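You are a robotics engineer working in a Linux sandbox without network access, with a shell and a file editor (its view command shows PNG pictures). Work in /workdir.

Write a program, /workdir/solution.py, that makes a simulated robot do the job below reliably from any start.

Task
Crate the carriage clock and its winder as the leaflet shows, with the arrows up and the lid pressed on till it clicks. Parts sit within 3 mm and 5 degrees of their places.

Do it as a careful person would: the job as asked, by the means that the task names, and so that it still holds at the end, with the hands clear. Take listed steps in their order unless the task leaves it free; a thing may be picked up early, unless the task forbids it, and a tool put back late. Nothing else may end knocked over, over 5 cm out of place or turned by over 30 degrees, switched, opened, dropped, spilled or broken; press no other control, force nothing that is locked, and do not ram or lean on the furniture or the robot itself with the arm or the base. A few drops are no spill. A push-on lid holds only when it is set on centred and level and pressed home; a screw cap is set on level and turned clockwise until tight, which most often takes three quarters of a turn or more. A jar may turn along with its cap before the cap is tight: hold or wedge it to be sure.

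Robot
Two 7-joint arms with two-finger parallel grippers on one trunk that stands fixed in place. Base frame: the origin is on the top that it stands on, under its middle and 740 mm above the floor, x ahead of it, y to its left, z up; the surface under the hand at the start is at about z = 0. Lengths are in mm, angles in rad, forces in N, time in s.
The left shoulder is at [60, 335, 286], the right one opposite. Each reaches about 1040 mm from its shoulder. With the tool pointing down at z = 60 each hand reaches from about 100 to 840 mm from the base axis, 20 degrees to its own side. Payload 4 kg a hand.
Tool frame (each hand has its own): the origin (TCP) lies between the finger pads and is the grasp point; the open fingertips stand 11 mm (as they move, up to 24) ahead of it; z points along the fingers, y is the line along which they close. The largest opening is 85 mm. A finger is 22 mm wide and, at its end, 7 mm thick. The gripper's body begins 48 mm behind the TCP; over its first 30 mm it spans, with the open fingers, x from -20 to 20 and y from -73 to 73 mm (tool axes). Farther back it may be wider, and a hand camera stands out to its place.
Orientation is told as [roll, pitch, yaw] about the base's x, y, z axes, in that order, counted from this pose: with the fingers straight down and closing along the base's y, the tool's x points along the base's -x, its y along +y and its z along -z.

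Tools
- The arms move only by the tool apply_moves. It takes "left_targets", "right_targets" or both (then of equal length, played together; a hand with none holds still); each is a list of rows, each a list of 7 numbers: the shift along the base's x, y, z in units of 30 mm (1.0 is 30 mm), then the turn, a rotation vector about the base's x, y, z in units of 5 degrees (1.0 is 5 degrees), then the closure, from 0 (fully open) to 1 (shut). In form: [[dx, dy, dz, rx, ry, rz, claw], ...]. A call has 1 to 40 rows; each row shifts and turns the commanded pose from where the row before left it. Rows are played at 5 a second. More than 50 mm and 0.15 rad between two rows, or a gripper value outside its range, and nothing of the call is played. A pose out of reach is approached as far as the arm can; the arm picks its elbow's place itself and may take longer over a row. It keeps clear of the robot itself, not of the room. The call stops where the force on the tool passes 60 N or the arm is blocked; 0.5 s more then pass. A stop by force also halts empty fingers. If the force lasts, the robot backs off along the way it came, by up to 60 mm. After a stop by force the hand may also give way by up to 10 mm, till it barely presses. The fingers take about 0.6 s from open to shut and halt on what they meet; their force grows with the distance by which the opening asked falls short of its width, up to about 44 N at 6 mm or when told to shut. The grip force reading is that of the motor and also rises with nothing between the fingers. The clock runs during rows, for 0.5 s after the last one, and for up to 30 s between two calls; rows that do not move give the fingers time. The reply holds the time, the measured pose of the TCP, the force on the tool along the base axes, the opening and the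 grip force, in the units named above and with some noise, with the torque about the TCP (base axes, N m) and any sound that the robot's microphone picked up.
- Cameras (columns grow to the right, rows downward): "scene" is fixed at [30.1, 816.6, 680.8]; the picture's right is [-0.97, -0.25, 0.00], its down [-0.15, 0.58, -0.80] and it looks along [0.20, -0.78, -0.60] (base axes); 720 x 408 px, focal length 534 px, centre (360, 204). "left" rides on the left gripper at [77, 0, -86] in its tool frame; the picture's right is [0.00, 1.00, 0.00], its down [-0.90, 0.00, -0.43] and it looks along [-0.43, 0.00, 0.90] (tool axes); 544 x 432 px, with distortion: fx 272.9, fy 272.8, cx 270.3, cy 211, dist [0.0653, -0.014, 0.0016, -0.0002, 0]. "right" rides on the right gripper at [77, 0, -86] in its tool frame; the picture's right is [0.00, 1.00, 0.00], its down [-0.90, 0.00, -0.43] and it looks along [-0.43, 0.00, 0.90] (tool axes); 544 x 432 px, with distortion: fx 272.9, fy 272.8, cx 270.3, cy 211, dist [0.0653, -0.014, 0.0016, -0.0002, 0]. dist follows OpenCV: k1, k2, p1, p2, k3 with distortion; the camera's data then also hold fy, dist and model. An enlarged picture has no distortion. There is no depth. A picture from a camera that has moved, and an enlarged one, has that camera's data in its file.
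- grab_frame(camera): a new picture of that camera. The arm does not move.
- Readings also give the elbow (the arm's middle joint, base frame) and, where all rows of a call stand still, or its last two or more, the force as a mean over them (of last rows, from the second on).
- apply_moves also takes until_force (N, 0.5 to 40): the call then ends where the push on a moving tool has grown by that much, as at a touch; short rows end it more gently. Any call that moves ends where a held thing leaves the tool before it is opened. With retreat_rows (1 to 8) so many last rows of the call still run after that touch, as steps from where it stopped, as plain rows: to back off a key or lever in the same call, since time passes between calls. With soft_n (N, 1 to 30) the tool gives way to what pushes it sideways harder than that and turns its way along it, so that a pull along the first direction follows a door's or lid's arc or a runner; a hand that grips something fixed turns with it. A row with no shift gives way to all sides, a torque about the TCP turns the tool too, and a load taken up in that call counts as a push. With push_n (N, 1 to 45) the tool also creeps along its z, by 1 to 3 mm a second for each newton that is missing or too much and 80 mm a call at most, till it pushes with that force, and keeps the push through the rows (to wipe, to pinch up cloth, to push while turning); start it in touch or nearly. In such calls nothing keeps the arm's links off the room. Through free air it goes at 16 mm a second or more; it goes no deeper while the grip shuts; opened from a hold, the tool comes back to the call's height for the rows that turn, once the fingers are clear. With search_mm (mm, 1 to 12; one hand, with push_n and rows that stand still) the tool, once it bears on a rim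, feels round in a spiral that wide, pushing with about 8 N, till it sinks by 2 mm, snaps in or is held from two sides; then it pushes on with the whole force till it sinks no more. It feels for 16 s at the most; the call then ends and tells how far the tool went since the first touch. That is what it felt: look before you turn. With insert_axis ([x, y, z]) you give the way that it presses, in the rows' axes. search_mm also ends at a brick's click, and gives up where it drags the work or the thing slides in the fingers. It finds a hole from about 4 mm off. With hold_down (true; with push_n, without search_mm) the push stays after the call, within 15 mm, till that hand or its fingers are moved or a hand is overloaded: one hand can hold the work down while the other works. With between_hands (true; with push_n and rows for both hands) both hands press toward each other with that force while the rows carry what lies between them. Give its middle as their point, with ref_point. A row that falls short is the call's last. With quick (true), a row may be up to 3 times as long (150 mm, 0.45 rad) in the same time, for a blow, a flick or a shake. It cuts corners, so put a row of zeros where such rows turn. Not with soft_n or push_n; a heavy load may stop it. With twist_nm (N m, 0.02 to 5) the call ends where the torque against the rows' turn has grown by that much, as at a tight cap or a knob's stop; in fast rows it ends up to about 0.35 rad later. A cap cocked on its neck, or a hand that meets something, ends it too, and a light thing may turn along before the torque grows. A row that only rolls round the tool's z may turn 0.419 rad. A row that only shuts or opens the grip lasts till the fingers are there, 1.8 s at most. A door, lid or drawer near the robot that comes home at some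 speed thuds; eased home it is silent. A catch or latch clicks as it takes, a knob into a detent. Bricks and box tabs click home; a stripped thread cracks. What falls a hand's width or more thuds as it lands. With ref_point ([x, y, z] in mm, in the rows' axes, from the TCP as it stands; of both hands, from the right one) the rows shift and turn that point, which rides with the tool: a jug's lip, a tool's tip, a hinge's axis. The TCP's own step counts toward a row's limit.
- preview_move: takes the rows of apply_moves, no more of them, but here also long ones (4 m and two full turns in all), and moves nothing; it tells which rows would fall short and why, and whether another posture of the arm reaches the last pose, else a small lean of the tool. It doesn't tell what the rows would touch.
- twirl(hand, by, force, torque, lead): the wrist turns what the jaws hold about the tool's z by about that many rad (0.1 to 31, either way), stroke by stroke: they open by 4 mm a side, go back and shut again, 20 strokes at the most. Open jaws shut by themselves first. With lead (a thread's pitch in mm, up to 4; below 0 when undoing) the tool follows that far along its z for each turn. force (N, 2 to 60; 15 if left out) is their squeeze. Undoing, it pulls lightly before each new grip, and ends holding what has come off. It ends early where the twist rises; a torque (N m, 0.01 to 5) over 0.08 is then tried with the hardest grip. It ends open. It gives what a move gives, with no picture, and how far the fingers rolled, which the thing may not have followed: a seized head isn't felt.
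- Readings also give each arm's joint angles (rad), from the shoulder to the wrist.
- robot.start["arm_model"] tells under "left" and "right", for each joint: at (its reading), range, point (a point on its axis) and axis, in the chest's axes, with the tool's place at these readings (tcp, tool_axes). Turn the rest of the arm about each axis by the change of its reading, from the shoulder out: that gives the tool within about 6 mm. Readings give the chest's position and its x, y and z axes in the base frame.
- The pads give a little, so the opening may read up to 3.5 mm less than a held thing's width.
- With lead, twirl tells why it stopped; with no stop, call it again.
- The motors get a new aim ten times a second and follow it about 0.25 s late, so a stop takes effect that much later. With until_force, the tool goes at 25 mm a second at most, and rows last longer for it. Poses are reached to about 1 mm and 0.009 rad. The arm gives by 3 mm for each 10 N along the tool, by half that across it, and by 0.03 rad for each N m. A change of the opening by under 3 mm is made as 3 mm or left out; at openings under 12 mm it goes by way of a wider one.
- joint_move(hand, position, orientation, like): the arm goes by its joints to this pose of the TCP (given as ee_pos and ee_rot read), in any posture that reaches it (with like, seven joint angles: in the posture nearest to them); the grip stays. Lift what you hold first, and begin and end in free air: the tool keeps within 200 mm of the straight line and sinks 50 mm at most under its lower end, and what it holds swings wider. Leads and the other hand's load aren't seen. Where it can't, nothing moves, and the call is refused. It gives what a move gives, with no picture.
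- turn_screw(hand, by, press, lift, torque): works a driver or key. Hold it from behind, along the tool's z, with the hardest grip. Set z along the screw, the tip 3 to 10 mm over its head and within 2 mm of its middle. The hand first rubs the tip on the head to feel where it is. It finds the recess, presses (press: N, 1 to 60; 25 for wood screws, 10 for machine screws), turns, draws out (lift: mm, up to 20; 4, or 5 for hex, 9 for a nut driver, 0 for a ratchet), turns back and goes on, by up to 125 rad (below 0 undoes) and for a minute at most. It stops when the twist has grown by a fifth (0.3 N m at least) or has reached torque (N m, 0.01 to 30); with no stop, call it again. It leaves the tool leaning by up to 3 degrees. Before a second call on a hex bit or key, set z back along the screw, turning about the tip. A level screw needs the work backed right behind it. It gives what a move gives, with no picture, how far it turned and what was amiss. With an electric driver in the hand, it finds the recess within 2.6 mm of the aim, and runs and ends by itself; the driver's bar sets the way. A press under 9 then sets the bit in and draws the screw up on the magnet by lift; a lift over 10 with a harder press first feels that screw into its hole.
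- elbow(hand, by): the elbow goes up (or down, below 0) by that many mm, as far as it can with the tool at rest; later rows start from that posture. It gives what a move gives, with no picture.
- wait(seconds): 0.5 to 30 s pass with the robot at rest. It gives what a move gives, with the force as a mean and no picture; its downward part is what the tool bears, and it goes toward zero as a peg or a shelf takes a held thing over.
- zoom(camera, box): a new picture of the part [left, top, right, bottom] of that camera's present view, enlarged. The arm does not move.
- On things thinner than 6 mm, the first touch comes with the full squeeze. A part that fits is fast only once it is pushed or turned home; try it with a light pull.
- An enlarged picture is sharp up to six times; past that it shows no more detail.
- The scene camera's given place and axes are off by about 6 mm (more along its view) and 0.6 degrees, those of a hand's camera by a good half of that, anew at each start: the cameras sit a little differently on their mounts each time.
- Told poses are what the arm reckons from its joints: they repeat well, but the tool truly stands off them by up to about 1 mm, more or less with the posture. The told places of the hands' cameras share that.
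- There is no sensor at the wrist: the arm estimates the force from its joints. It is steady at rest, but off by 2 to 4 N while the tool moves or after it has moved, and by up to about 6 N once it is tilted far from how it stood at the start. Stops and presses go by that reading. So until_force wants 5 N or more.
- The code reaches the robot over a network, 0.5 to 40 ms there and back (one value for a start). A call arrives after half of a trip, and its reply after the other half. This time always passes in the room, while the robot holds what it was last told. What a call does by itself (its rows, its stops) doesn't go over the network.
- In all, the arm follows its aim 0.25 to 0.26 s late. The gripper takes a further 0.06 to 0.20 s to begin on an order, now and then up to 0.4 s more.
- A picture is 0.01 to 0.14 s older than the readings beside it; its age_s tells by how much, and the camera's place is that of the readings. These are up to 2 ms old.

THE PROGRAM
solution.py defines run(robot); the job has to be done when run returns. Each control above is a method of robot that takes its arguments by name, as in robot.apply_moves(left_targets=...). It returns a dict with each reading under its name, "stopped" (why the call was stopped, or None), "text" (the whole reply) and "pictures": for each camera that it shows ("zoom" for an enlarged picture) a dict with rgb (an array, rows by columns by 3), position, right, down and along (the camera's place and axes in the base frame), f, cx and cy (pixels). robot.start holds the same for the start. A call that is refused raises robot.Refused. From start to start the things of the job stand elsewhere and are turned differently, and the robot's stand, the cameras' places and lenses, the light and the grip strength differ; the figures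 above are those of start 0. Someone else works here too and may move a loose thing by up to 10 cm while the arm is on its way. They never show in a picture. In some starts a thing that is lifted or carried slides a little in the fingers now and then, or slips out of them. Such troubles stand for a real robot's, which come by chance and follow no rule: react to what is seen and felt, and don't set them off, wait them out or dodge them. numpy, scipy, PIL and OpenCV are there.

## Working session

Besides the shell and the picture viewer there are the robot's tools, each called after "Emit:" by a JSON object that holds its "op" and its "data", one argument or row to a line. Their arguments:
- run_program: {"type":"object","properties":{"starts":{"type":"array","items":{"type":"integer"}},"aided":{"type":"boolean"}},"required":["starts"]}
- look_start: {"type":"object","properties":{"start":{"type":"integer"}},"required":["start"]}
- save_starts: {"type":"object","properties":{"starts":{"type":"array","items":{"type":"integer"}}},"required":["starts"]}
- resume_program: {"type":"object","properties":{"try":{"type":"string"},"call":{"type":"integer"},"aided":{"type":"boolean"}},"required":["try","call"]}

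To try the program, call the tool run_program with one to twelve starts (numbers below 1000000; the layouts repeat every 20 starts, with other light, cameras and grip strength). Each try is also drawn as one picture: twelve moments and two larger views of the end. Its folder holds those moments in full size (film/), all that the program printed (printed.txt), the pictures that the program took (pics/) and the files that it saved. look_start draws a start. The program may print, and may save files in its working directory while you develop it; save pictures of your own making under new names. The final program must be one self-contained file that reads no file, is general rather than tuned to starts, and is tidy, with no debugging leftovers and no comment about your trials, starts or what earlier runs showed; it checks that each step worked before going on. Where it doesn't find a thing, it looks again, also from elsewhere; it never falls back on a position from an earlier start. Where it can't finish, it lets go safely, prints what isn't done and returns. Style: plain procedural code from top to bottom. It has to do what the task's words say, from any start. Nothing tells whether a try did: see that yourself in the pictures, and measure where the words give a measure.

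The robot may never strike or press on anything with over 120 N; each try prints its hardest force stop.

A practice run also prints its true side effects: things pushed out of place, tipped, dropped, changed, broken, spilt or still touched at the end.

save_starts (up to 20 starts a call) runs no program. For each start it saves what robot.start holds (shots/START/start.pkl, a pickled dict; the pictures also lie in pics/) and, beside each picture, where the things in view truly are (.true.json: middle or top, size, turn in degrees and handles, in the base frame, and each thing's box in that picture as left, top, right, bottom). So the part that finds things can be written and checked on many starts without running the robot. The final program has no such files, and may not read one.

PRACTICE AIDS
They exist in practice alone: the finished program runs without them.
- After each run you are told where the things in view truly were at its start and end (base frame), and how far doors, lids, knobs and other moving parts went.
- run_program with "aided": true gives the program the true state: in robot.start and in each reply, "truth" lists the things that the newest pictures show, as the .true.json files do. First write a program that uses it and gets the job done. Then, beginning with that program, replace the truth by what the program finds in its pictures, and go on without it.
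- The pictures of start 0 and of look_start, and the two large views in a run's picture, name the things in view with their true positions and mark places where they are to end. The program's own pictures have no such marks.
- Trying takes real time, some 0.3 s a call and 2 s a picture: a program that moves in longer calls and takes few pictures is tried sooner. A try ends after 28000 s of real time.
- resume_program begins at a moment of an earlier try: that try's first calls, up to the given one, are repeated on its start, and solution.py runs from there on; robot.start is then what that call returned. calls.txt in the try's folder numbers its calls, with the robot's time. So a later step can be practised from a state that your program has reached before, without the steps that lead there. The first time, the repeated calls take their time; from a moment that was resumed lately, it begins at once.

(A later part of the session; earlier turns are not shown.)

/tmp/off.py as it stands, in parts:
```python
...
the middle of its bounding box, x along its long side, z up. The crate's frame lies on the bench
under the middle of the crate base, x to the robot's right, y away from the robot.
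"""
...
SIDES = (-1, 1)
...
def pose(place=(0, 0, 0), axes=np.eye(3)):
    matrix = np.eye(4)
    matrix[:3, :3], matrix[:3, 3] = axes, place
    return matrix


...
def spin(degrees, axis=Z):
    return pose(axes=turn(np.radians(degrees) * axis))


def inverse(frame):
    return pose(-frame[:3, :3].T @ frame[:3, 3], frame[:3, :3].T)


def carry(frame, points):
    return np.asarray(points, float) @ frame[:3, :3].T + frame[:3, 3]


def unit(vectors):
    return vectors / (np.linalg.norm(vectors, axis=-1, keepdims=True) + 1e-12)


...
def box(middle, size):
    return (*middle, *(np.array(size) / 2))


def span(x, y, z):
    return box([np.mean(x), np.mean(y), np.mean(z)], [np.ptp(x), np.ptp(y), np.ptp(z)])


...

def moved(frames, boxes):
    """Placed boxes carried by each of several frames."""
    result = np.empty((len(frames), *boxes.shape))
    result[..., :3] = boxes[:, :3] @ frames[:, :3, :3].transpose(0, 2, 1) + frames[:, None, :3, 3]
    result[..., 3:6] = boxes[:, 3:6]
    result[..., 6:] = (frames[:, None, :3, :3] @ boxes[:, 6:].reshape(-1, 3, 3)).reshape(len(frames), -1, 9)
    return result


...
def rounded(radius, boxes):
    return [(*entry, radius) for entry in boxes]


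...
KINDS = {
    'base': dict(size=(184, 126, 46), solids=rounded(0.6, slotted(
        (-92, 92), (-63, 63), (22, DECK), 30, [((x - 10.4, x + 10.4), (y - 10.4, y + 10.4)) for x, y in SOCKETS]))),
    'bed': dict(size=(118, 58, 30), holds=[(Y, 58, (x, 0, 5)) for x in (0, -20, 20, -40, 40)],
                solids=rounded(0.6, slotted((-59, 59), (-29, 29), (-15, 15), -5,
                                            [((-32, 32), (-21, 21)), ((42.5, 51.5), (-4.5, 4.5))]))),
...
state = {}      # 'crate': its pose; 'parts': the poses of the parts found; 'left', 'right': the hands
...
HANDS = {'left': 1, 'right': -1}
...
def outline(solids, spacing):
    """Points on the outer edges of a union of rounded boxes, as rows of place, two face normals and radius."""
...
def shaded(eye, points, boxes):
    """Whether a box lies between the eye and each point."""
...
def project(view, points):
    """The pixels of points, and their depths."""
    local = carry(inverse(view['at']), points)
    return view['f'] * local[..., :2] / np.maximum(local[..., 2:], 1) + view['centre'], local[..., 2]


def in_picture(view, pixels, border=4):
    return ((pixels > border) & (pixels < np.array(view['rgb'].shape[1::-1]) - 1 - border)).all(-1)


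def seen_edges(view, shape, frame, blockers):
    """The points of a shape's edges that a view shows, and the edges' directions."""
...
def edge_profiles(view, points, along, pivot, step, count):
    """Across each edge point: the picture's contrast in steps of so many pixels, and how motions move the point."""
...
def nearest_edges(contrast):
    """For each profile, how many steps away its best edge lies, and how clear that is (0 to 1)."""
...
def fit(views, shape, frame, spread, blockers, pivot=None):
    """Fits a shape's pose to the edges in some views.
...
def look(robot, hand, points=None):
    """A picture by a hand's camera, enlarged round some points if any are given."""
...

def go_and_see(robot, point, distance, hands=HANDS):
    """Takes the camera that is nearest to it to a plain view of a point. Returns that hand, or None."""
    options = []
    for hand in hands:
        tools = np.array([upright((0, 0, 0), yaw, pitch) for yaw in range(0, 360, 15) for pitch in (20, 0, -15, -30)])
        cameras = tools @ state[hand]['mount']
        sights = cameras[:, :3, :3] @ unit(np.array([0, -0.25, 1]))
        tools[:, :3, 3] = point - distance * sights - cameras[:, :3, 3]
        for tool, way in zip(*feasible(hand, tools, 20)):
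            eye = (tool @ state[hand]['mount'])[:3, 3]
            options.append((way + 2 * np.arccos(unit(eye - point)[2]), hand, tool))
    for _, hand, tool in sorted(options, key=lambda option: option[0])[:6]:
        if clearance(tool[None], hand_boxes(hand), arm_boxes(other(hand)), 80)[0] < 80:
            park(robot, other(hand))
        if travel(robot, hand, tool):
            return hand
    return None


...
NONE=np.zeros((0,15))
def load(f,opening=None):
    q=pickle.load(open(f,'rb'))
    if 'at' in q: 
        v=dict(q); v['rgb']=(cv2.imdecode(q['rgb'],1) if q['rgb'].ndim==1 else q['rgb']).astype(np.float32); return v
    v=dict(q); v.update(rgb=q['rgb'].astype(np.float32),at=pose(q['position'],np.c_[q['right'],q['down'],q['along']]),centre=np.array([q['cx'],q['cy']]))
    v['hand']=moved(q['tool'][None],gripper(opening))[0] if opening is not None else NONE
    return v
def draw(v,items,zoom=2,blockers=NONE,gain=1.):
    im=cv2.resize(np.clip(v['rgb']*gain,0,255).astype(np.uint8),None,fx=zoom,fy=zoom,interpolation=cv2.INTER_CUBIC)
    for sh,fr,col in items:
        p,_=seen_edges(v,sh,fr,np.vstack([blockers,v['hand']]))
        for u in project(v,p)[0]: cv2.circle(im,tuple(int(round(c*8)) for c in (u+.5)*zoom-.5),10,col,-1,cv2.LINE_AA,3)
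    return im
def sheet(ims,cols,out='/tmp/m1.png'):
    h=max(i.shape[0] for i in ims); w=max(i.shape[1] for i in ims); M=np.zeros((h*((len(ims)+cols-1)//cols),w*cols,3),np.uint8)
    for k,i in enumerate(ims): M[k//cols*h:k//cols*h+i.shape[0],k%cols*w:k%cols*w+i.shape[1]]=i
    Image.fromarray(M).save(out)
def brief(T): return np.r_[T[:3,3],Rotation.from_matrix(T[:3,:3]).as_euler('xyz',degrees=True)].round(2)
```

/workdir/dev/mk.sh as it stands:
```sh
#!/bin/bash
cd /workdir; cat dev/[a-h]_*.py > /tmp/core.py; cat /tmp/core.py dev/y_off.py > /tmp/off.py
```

View /tmp/m1.png

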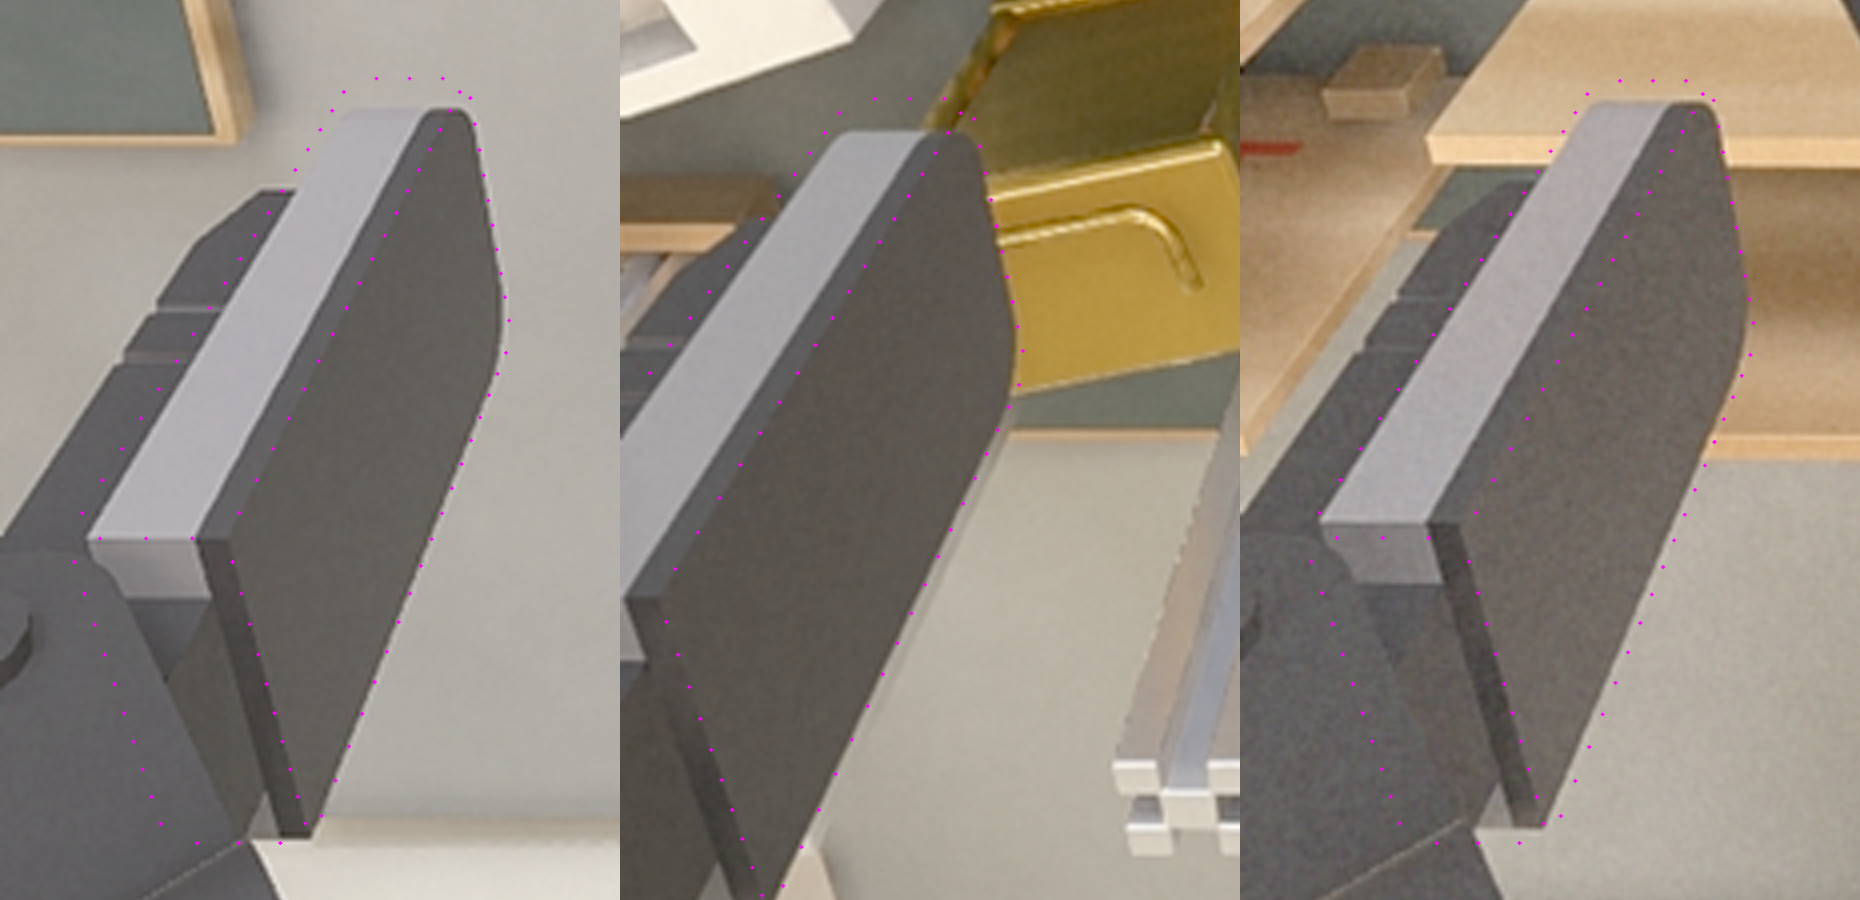

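```bash
cd /workdir; cat > /tmp/t7.py <<'E'
exec(open('/tmp/off.py').read())
from scipy.optimize import least_squares
def fingers(p,h=42.55):
    a,b,zr,r,tip,w=p
    L=[((11,h+a,-25),(11,h+a,4),X,-Y,0,10),((11,h+b,-25),(11,h+b,-4),X,Y,0,8),((11,h+2,zr),(11,h+5.5,zr),X,-Z,0,5),((-w,h,-24),(-w,h,3),-X,-Y,0,10),((-5,h,tip),(5,h,tip),Z,-Y,0,5),((11,h+1,tip),(11,h+5.5,tip),X,Z,r,5)]
    E=np.array([[*q,*o,*t,rr] for s,e,o,t,rr,n in L for q in np.linspace(s,e,n)]); ids=np.array([k for k,l in enumerate(L) for _ in range(l[5])])
    return dict(size=(22,100,38),solids=[(0,0,-300,1,1,1,0)],edges=np.vstack([E,E*np.r_[[1,-1,1]*3,1]])),np.r_[ids,ids]
S=(21,23,25,26,27,30,31,33,34,35,38,39)
V=[(s,h,load(f'runs/013_start{s}/fing_{h}.pkl')) for s in S for h in HANDS]
def truth(s,name):
    T=[]
    for c in ('scene','left','right'): T+=json.load(open(f'shots/{s%20}/pics/000_{c}.true.json'))['things']
    return [t for t in T if t['name']==name][0]
p=np.array([1.3,6.3,-26.5,5,11,11.])
def resid(p,fits,obs):
    out=[]
    for (s,h,v),T,(px,nrm,wt) in zip(V,fits,obs):
        F,_=fingers(p,v['opening']/2); E=F['edges']; v2=dict(v,rgb=np.zeros((9000,9000,1),np.uint8),centre=v['centre']+3000)
        pts,al=seen_edges(v2,F,T,NONE); q,dep=project(v,pts); r=((q-px)*nrm).sum(1)*wt
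        rays=np.c_[nrm,-(nrm*(q-v['centre'])).sum(1)/v['f']]*v['f']/dep[:,None]*wt[:,None]
        out.append(r-rays@np.linalg.lstsq(rays,r,rcond=None)[0])
    return np.concatenate(out)
for it in range(3):
    fits=[];obs=[]
    for s,h,v in V:
        v['hand']=NONE; F,ids=fingers(p,v['opening']/2)
        T,sup,n=fit([v],F,v['tool'],(2.5,2.5,2.5,.01,.01,.01),NONE,v['tool']); fits.append(T)
        v2=dict(v,rgb=np.zeros((9000,9000,1),np.uint8),centre=v['centre']+3000); pts,al=seen_edges(v2,F,T,NONE)
        c,_=edge_profiles(v,pts,al,T,0.7,7); o,cl=nearest_edges(c); q=project(v,pts)[0]; nrm=unit(project(v,pts+al)[0]-q)[:,::-1]*(1,-1)
        obs.append((q+nrm*o[:,None]*.7,nrm,cl*in_picture(v,q)/(1+(o/2)**2)))
    r=least_squares(lambda x:np.r_[resid(x,fits,obs),(x[4]-11)*30,(x[5]-11)*.3],p); p=r.x; print(p,np.std(r.fun))
D=[]
for (s,h,v),T in zip(V,fits):
    d=inverse(v['tool'])@T; b=load(f'runs/013_start{s}/base_{h}.pkl'); C=pose((*truth(s,'crate base')['centre'][:2],0))@spin(-90)
    b['at']=b['tool']@inverse(d)@v['mount']
    B,sup,n=fit([b],KINDS['base'],C,(3,3,3,.4,.4,.4),NONE,pose(carry(C,(0,0,54))))
    e=carry(B,(0,0,54))-carry(C,(0,0,54)); D.append(np.r_[d[:3,3],e,e@b['tool'][:3,:3]]); print(s,h[0],D[-1],brief(B)[3:],round(sup,2))
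print(np.mean(D,0),np.std(D,0))
E
python3 /tmp/t7.py
```

```text
[  1.57   6.64 -26.28   4.48  11.    10.78] 0.2889024509857614
[  1.64   6.73 -26.24   4.41  11.    10.7 ] 0.2883333159152236
[  1.65   6.74 -26.25   4.46  11.    10.7 ] 0.28875648486617933
21 l [ 2.13 -1.89 -1.42  0.53  0.68 -0.41 -0.53  0.68  0.41] [  0.12  -0.01 -90.  ] 0.88
21 r [-1.68 -1.41  3.95 -0.91  0.47 -0.31  0.32  0.97  0.31] [ -0.08   0.07 -89.99] 1.0
23 l [-2.13  2.47 -1.78 -3.08  2.82 -7.51 -4.36  3.67  6.43] [ -0.06   0.19 -90.01] 1.0
23 r [-0.61 -3.29  5.18  0.16  1.49  0.06  1.16  0.88  0.36] [  0.1    0.2  -89.95] 1.0
25 l [-3.13  0.45  2.88  0.54  0.44 -0.69 -0.65 -0.54  0.49] [  0.12   0.15 -90.27] 1.0
25 r [-1.73 -0.14 -6.57 -1.97  1.39  0.25  2.15 -1.    0.51] [ -0.14   0.19 -89.71] 1.0
26 l [-3.47  1.64  2.66  0.6   0.4  -0.36  0.48 -0.54  0.37] [  0.26   0.13 -90.59] 1.0
26 r [-2.34  1.29  2.38  0.84  1.28 -1.06 -0.07  1.5   1.1 ] [  0.24   0.15 -90.35] 0.98
27 l [-1.42  1.78 -2.48 -0.97  1.14 -0.82 -0.75  1.41  0.6 ] [ -0.04   0.22 -90.12] 0.99
27 r [-4.15  0.5  -0.43 -1.78 -0.11 -0.61  0.54 -1.59  0.85] [  0.    -0.05 -89.78] 1.0
30 l [-1.48 -3.86 -2.77  0.23  0.22 -0.58  0.28 -0.15  0.58] [  0.16   0.05 -89.93] 1.0
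30 r [-3.64  1.2  -4.76  0.26  0.47 -0.43 -0.01  0.52  0.46] [  0.26   0.06 -89.96] 0.99
31 l [ 3.1  -1.49 -0.23 -0.59  0.8  -0.08  0.34 -0.91  0.21] [  0.03   0.02 -89.93] 1.0
31 r [-0.43 -0.26  1.51  0.47  0.59 -0.98 -0.25  0.75  0.95] [  0.19   0.09 -90.22] 0.99
33 l [ 2.26  0.74 -6.05  0.78 -1.1  -0.08  0.5  -1.22  0.27] [  0.08  -0.09 -89.67] 0.99
33 r [ 0.4  -5.3  -1.71 -0.58  0.24  0.61  0.57 -0.49 -0.44] [  0.01   0.12 -89.72] 1.0
34 l [ 1.77 -0.36 -4.17 -1.64  0.05 -0.88 -0.35  1.64  0.81] [ -0.25  -0.02 -90.01] 1.0
34 r [-3.25 -0.84  4.87  0.15 -0.49 -1.3  -0.93  0.01  1.05] [  0.12  -0.06 -89.81] 1.0
35 l [  0.75   5.22   1.54   3.18   1.61   9.72   0.14  -1.09 -10.29] [  0.12  -0.04 -89.78] 0.93
35 r [ 2.5   0.74 -1.23  0.43  0.42 -0.63 -0.58  0.15  0.62] [  0.18   0.06 -89.75] 1.0
38 l [ 1.1   1.75 -4.69 -0.48  0.57 -0.34  0.74  0.07  0.34] [  0.01   0.16 -89.77] 0.99
38 r [ 4.11  0.99 -2.66 -0.24  1.45  0.56  1.49  0.52 -0.05] [  0.03   0.2  -89.96] 1.0
39 l [ 3.66 -0.27 -2.54 -0.76  0.8  -0.24  0.97 -0.52  0.25] [ -0.04   0.11 -90.09] 0.99
39 r [-1.3  -2.21 -5.62 -2.25 -2.59 -6.29 -3.21 -3.23  5.53] [ -0.07   0.   -90.  ] 1.0
[-0.37 -0.11 -1.01 -0.29  0.54 -0.52 -0.08  0.06  0.49] [2.44 2.19 3.4  1.26 1.01 2.83 1.34 1.33 2.74]
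```

```bash
cd /workdir; python3 - <<'E'
s=open('/tmp/t7.py').read()
s=s.replace("p=np.array([1.3,6.3,-26.5,5,11,11.])","p=np.array([1.65,6.74,-26.25,4.46,11,10.7])").replace("(2.5,2.5,2.5,.01,.01,.01),NONE,v['tool'])","(4,4,4,RS,RS,RS),NONE,v['at'])").replace("for it in range(3)","RS=float(sys.argv[1])\nfor it in range(2)")
s=s.replace("D.append(np.r_[d[:3,3],e,e@b['tool'][:3,:3]]); print(s,h[0],D[-1],brief(B)[3:],round(sup,2))","D.append(np.r_[d[:3,3],e,e@b['tool'][:3,:3],brief(B)[3:]+[0,0,90],sup])")
s=s.replace("print(np.mean(D,0),np.std(D,0))","print(np.mean(D,0));print(np.std(D,0));print(np.abs(D).max(0))").replace("fits.append(T)","fits.append(T); print(round(float(sup),2),end=' ')")
open('/tmp/t7.py','w').write(s)
E
python3 /tmp/t7.py 0.01;python3 /tmp/t7.py 0.25
```

```text
0.99 1.0 0.95 0.96 0.93 1.0 1.0 0.81 0.92 1.0 1.0 0.7 0.99 0.94 0.97 0.79 0.99 1.0 0.65 0.95 0.99 0.96 0.99 1.0 [  1.56   6.64 -26.39   4.77  11.    10.84] 0.28295893736935385
0.99 1.0 0.91 0.96 0.99 1.0 1.0 0.82 0.92 1.0 1.0 0.72 0.99 0.94 0.86 0.79 0.99 1.0 0.7 0.96 0.99 0.96 0.99 1.0 [  1.5    6.58 -26.47   4.97  11.    10.91] 0.2775719896140604
[-0.57 -0.11  0.04 -0.    0.37  0.53  0.11  0.07 -0.54  0.06  0.08  0.03  0.99]
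[2.83 2.53 3.55 1.19 0.88 2.82 0.73 0.91 2.98 0.13 0.09 0.22 0.03]
[ 5.97  5.29  6.92  3.23  1.9   9.61  2.03  1.63 10.21  0.25  0.22  0.59  1.  ]
0.99 1.0 0.96 0.96 0.98 1.0 1.0 1.0 0.97 1.0 1.0 0.72 0.99 1.0 0.97 0.8 0.99 1.0 0.74 0.99 0.97 1.0 0.99 1.0 [  1.47   6.55 -26.49   5.04  11.    10.96] 0.1795816887422784
0.99 1.0 0.96 0.96 0.99 1.0 0.99 1.0 0.97 1.0 1.0 0.71 0.99 1.0 0.98 0.78 0.97 1.0 0.74 1.0 0.99 1.0 0.99 1.0 [  1.44   6.51 -26.55   5.16  11.    11.02] 0.17963775486331024
[-0.45 -0.11  0.08 -0.    0.2   0.54  0.    0.   -0.58  0.04  0.05  0.03  0.99]
[2.82 2.52 3.52 1.03 0.78 2.78 0.51 0.64 2.95 0.09 0.06 0.13 0.03]
[ 5.85  5.27  6.52  2.93  2.21  9.89  1.49  1.36 10.5   0.24  0.17  0.45  1.  ]
```

```bash
cd /workdir; python3 - <<'E'
s=open('dev/f_look.py').read()
s=s.replace('''def go_and_see(''','''def finger_marks(half):
    """The edges of the open finger pads and of the pale strips beside them, in the tool frame."""
    lines = [((11, 1.45, -25), (11, 1.45, 4), X, -Y, 0, 10), ((11, 6.5, -25), (11, 6.5, -4), X, Y, 0, 8),
             ((11, 2, -26.5), (11, 5.5, -26.5), X, -Z, 0, 5), ((-11, 0, -24), (-11, 0, 3), -X, -Y, 0, 10),
             ((-5, 0, 11), (5, 0, 11), Z, -Y, 0, 5), ((11, 1, 11), (11, 5.5, 11), X, Z, 5, 5)]
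    edges = np.array([[*(point + half * Y), *one, *two, radius] for start, end, one, two, radius, count in lines
                      for point in np.linspace(start, end, count)])
    return dict(size=(22, 100, 38), solids=[(0, 0, -300, 1, 1, 1, 0)], edges=np.vstack([edges, edges * ([1, -1, 1] * 3 + [1])]))


def calibrate(robot, hand):
    """Finds how a hand's camera sits on its mount, from where it sees the open fingers. Returns whether it did."""
    arm = state[hand]
    view = dict(look(robot, hand, carry(arm['at'], [(11, 55, -28), (11, -55, -28), (-11, 0, -28), (11, 0, 11)])), hand=NOTHING)
    fits = [fit([view], finger_marks(arm['opening'] / 2), pose(offset * view['at'][:3, 2]) @ arm['at'],
                (3.5, 3.5, 3.5, 0.25, 0.25, 0.25), NOTHING, view['at']) for offset in (0, -4, 4, -8, 8, -12, 12)]
    tool, support, _ = max(fits, key=lambda result: result[1])
    if support > 0.85:
        arm['mount'] = inverse(tool) @ view['at']
    return support > 0.85


def go_and_see(''')
open('dev/f_look.py','w').write(s)
s=open('dev/b_geom.py').read()
s=s.replace('''def moved(''','''NOTHING = np.zeros((0, 15))


def moved(''')
open('dev/b_geom.py','w').write(s)
E
dev/mk.sh; cat >> dev/y_off.py <<'E'
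def truths(s):
    T=[]
    for c in ('scene','left','right'): T+=json.load(open(f'/workdir/shots/{s%20}/pics/000_{c}.true.json'))['things']
    return {t['name']:t for t in T}
E
dev/mk.sh; cat > /tmp/t8.py <<'E'
exec(open('/tmp/off.py').read())
S=(21,23,25,26,27,30,31,33,34,35,38,39); data={}
for s in S:
    M={}
    for h in HANDS:
        v=load(f'runs/013_start{s}/fing_{h}.pkl'); state[h]=dict(at=v['tool'],opening=v['opening'],mount=v['mount']); look=lambda *a:v
        ok=calibrate(None,h); M[h]=(v['mount'],state[h]['mount'])
        if s in(23,35,39): print(s,h,ok,brief(inverse(v['mount'])@state[h]['mount']))
    log=eval(open(f'runs/013_start{s}/printed.txt').read().strip().split('\n')[-1]); data[s]=[]
    for n,h in zip(['first_left','first_right','s0','s1','s2','s3','s4','base_left','base_right'],['left','right']+log[:5]+['left','right']):
        v=load(f'runs/013_start{s}/{n}.pkl'); v['at']=v['tool']@M[h][1]; v['rgb']=v['rgb'].astype(np.uint8); v['name']=n; data[s].append(v)
pickle.dump(data,open('/workdir/dev/survey.pkl','wb'))
from collections import defaultdict
C=defaultdict(list)
for s in S:
    T=truths(s); cr=pose((*T['crate base']['centre'][:2],0))@spin(-90)
    fr=lambda n:pose(T[n]['centre'])@spin(T[n]['yaw'])
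    pts={'bed':carry(fr('foam bed'),[(-45,0,15),(45,15,15),(-45,15,15)]),'cap':carry(fr('foam cap'),[(0,0,11)]),'lid':carry(fr('crate lid'),[(0,35,0),(40,-35,0),(-50,30,0),(-40,-30,0)]),
     'base':carry(cr,[(0,0,54),(30,10,54),(-30,-15,54)]),'mat':carry(cr,[(150,-20,14),(-130,-60,14),(-400,0,14),(130,-110,14)]),'bench':carry(cr,[(100,-190,0),(30,-200,0),(470,100,0),(-300,-230,0)])}
    if T['carriage clock']['tilt']<5: pts['clock']=carry(fr('carriage clock'),[(0,-10,35),(20,-10,35),(-20,-10,35)])
    for v in data[s][2:7]:
        for k,p in pts.items():
            u=project(v,p)[0]; ok=in_picture(v,u)&~shaded(v['at'][:3,3],p,v['hand'])
            if ok.any(): c=np.median(v['rgb'][u[ok,1].astype(int),u[ok,0].astype(int)],axis=0)+5.; C[k].append([np.log(c[0]/c[1]),np.log(c[2]/c[1]),c.max()])
for k,c in C.items(): print(k,len(c),np.percentile(c,[3,10,50,90,97],axis=0).T.tolist().__repr__()[:0],*np.percentile(c,[3,10,50,90,97],axis=0).T)
E
python3 /tmp/t8.py
```

```text
23 left True [-4.92 -3.32 -6.15  0.11 -0.13 -0.13]
23 right True [ 3.5   1.63 -4.7  -0.17 -0.13 -0.06]
35 left True [-5.15 -2.79  8.53  0.12  0.07  0.18]
35 right True [-0.55  2.33  2.11  0.19 -0.    0.2 ]
39 left True [ 0.2   2.28  4.07 -0.11  0.   -0.07]
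39 right True [ 4.74 -4.71 -1.71 -0.08  0.06  0.06]
bed 44  [-0.01  0.    0.06  0.08  0.09] [-0.12 -0.12 -0.08 -0.04 -0.  ] [206.16 218.4  251.5  260.   260.  ]
cap 40  [-0.55 -0.51 -0.47 -0.45 -0.44] [0.17 0.22 0.26 0.33 0.34] [162.02 172.4  211.   235.6  259.  ]
base 50  [0.06 0.21 0.27 0.3  0.32] [-0.51 -0.46 -0.42 -0.38 -0.36] [173.09 191.3  229.5  259.   260.  ]
mat 60  [-0.06 -0.03  0.    0.03  0.03] [-0.16 -0.14 -0.1  -0.06 -0.04] [ 63.85  73.    90.75 108.55 118.23]
clock 15  [0.17 0.27 0.36 0.4  0.44] [-1.37 -1.32 -1.19 -0.98 -0.76] [141.78 147.4  166.   233.   253.7 ]
lid 34  [0.25 0.25 0.3  0.32 0.36] [-0.54 -0.53 -0.46 -0.44 -0.42] [130.92 154.3  189.75 249.35 255.01]
bench 54  [-0.16  0.    0.07  0.11  0.17] [-0.22 -0.14 -0.09  0.01  0.14] [127.36 137.5  157.5  189.1  232.41]
```

```bash
cd /workdir; cat > /tmp/t9.py <<'E'
exec(open('/tmp/off.py').read())
ims=[np.array(Image.open(f'runs/004_start17/{n}.png'))[:,:,:3] for n in ('clk0','clk1','clk2','lid0','lid1')]
data=pickle.load(open('dev/survey.pkl','rb')); small=[]
for s in (23,25,26,31,34,38,39,27,30):
    c=np.array(truths(s)['carriage clock']['centre']); v=data[s][3]; u=project(v,c[None])[0][0].astype(int)
    small.append(cv2.resize(cv2.getRectSubPix(v['rgb'],(90,72),(float(u[0]),float(u[1]))),(181,145),interpolation=cv2.INTER_CUBIC))
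ims.append(np.vstack([np.hstack(small[i:i+3]) for i in (0,3,6)]))
sheet(ims,3)
E
python3 /tmp/t9.py
```

```text
(no output)
```

View /tmp/m1.png

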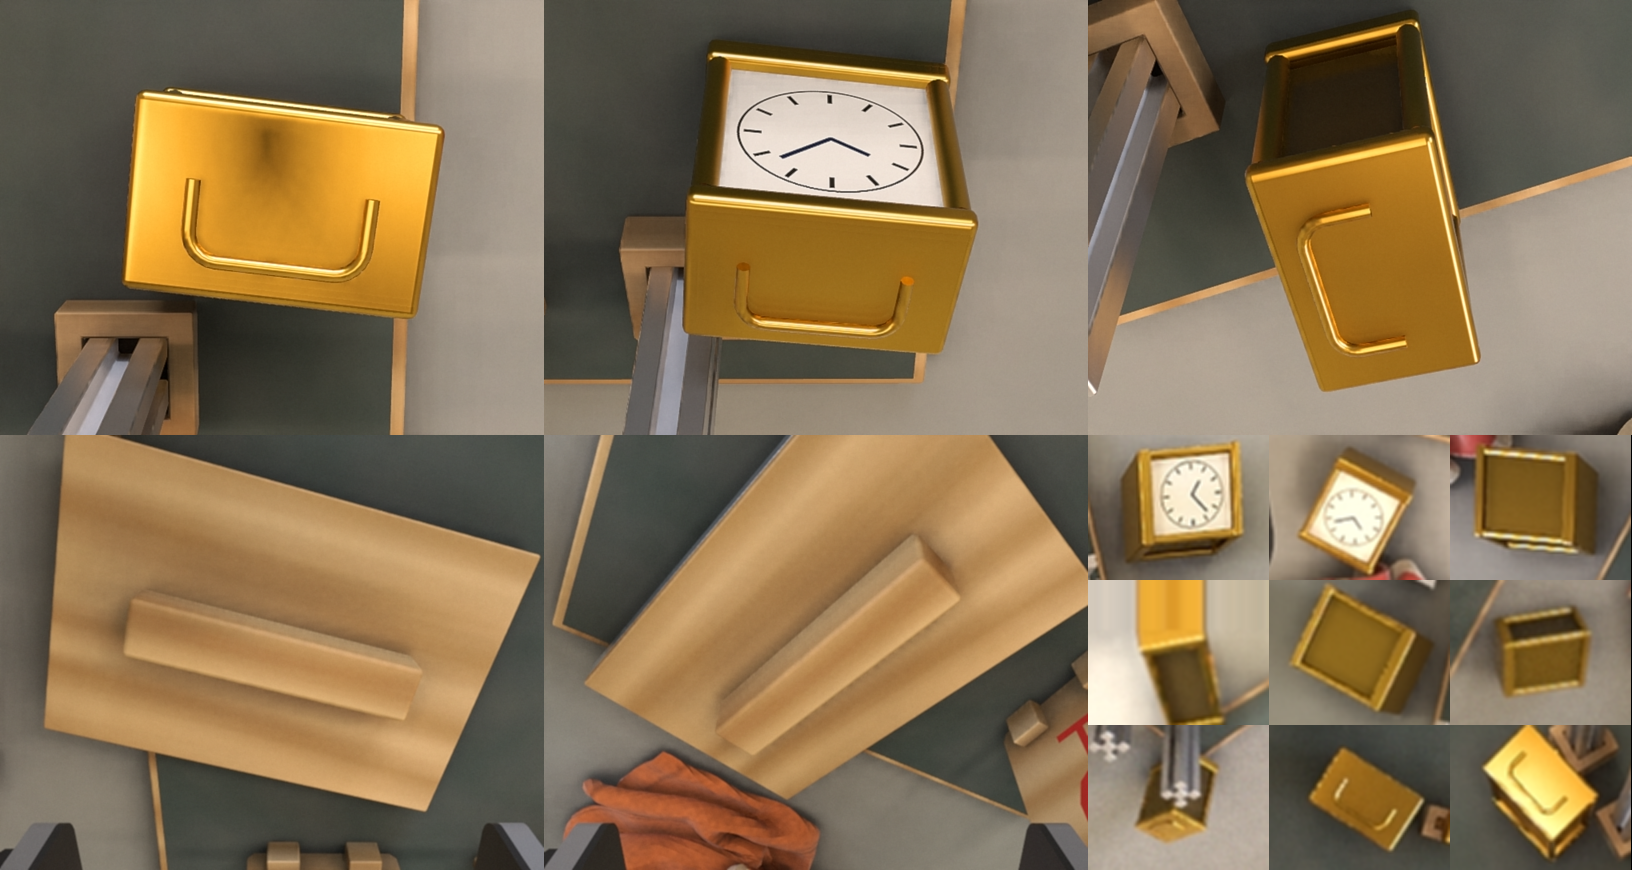

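```bash
cd /workdir; cat > /tmp/t10.py <<'E'
exec(open('/tmp/off.py').read())
def clock(top=36,th=5,tb=5,r=1.5,cx=27.5,cy=16.5,cr=3,dy=17):
    S=rounded(r,[span((-31,31),(-20,20),(-36,-36+tb)),span((-31,31),(-20,20),(top-th,top))])+rounded(cr,[box((a*cx,b*cy,0),(2*cr,2*cr,64)) for a in SIDES for b in SIDES])+rounded(0,[box((0,0,0),(54,2*dy,64))])
    S+=rounded(1.5,[box((0,12.5,top+1),(28,3,3))]+[box((a*18.5,2.5,top+1),(3,11,3)) for a in SIDES])
    return dict(size=(62,40,72),solids=S,edges=outline(S,2))
V=[load(f'runs/004_start17/clk{k}.pkl') for k in range(3)]
fr=pose((385,484,50))@spin(-97)
for top in (36,34,33):
  for r in (1,1.5,2):
    K=clock(top,r=r); ims=[]; out=[]
    for v in V:
        T,s,n=max((fit([v],K,pose(o*v['at'][:3,2])@fr,(3,3,3,.3,.3,1),NONE) for o in (-6,-3,0,3,6)),key=lambda x:x[1]); out+=[(inverse(v['at'])@T)[:3,3]-(inverse(v['at'])@fr)[:3,3],round(float(s),2)]
        ims.append(draw(v,[(K,T,(255,0,255))],2)[:,150:-150])
    print(top,r,*out)
    if (top,r)==(36,1.5): sheet(ims,3)
for n in ('base0','base1','bed0'):
    v=load(f'runs/004_start17/{n}.pkl'); k,fr=('base',pose((335,80,0))@spin(-90)) if 'base' in n else ('bed',pose((340,290,29))@spin(-90))
    T,s,_=fit([v],KINDS[k],fr,(4,4,4,.3,.3,1),NONE); print(n,(inverse(v['at'])@T)[:3,3]-(inverse(v['at'])@fr)[:3,3],s)
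E
python3 /tmp/t10.py
```

```text
36 1 [ 0.61 -3.02 11.22] 0.91 [ 0.02 -3.92  6.77] 0.86 [ 1.28 -4.35  7.4 ] 0.87
36 1.5 [ 0.61 -2.9  10.78] 0.84 [ 0.03 -3.88  6.51] 0.87 [ 1.29 -4.16  6.45] 0.85
36 2 [ 0.6  -2.76 10.42] 0.96 [ 0.07 -3.87  6.19] 0.79 [ 1.36 -3.95  5.34] 0.79
34 1 [ 0.61 -2.48  9.32] 0.91 [ 0.1  -2.23  6.24] 0.83 [ 1.33 -2.93  7.63] 0.81
34 1.5 [ 0.61 -2.37  8.83] 0.84 [ 0.09 -2.06  5.81] 0.82 [ 1.31 -2.74  6.51] 0.86
34 2 [ 0.6  -2.22  8.48] 0.96 [ 0.06 -2.04  5.31] 0.83 [ 1.3  -2.57  5.59] 0.82
33 1 [ 0.61 -2.22  8.33] 0.91 [ 0.1  -1.58  5.42] 0.87 [ 1.33 -2.32  6.28] 0.86
33 1.5 [ 0.6  -2.08  8.08] 0.96 [ 0.08 -1.51  4.87] 0.82 [ 1.31 -2.14  5.19] 0.85
33 2 [ 0.6  -1.95  7.53] 0.96 [ 0.05 -1.5   4.27] 0.81 [ 1.31 -1.95  4.12] 0.81
base0 [ 0.58 -1.25  4.72] 0.9932432
base1 [ 1.41 -1.47  4.53] 0.94034916
bed0 [ 0.6  -1.65  4.33] 1.0
```

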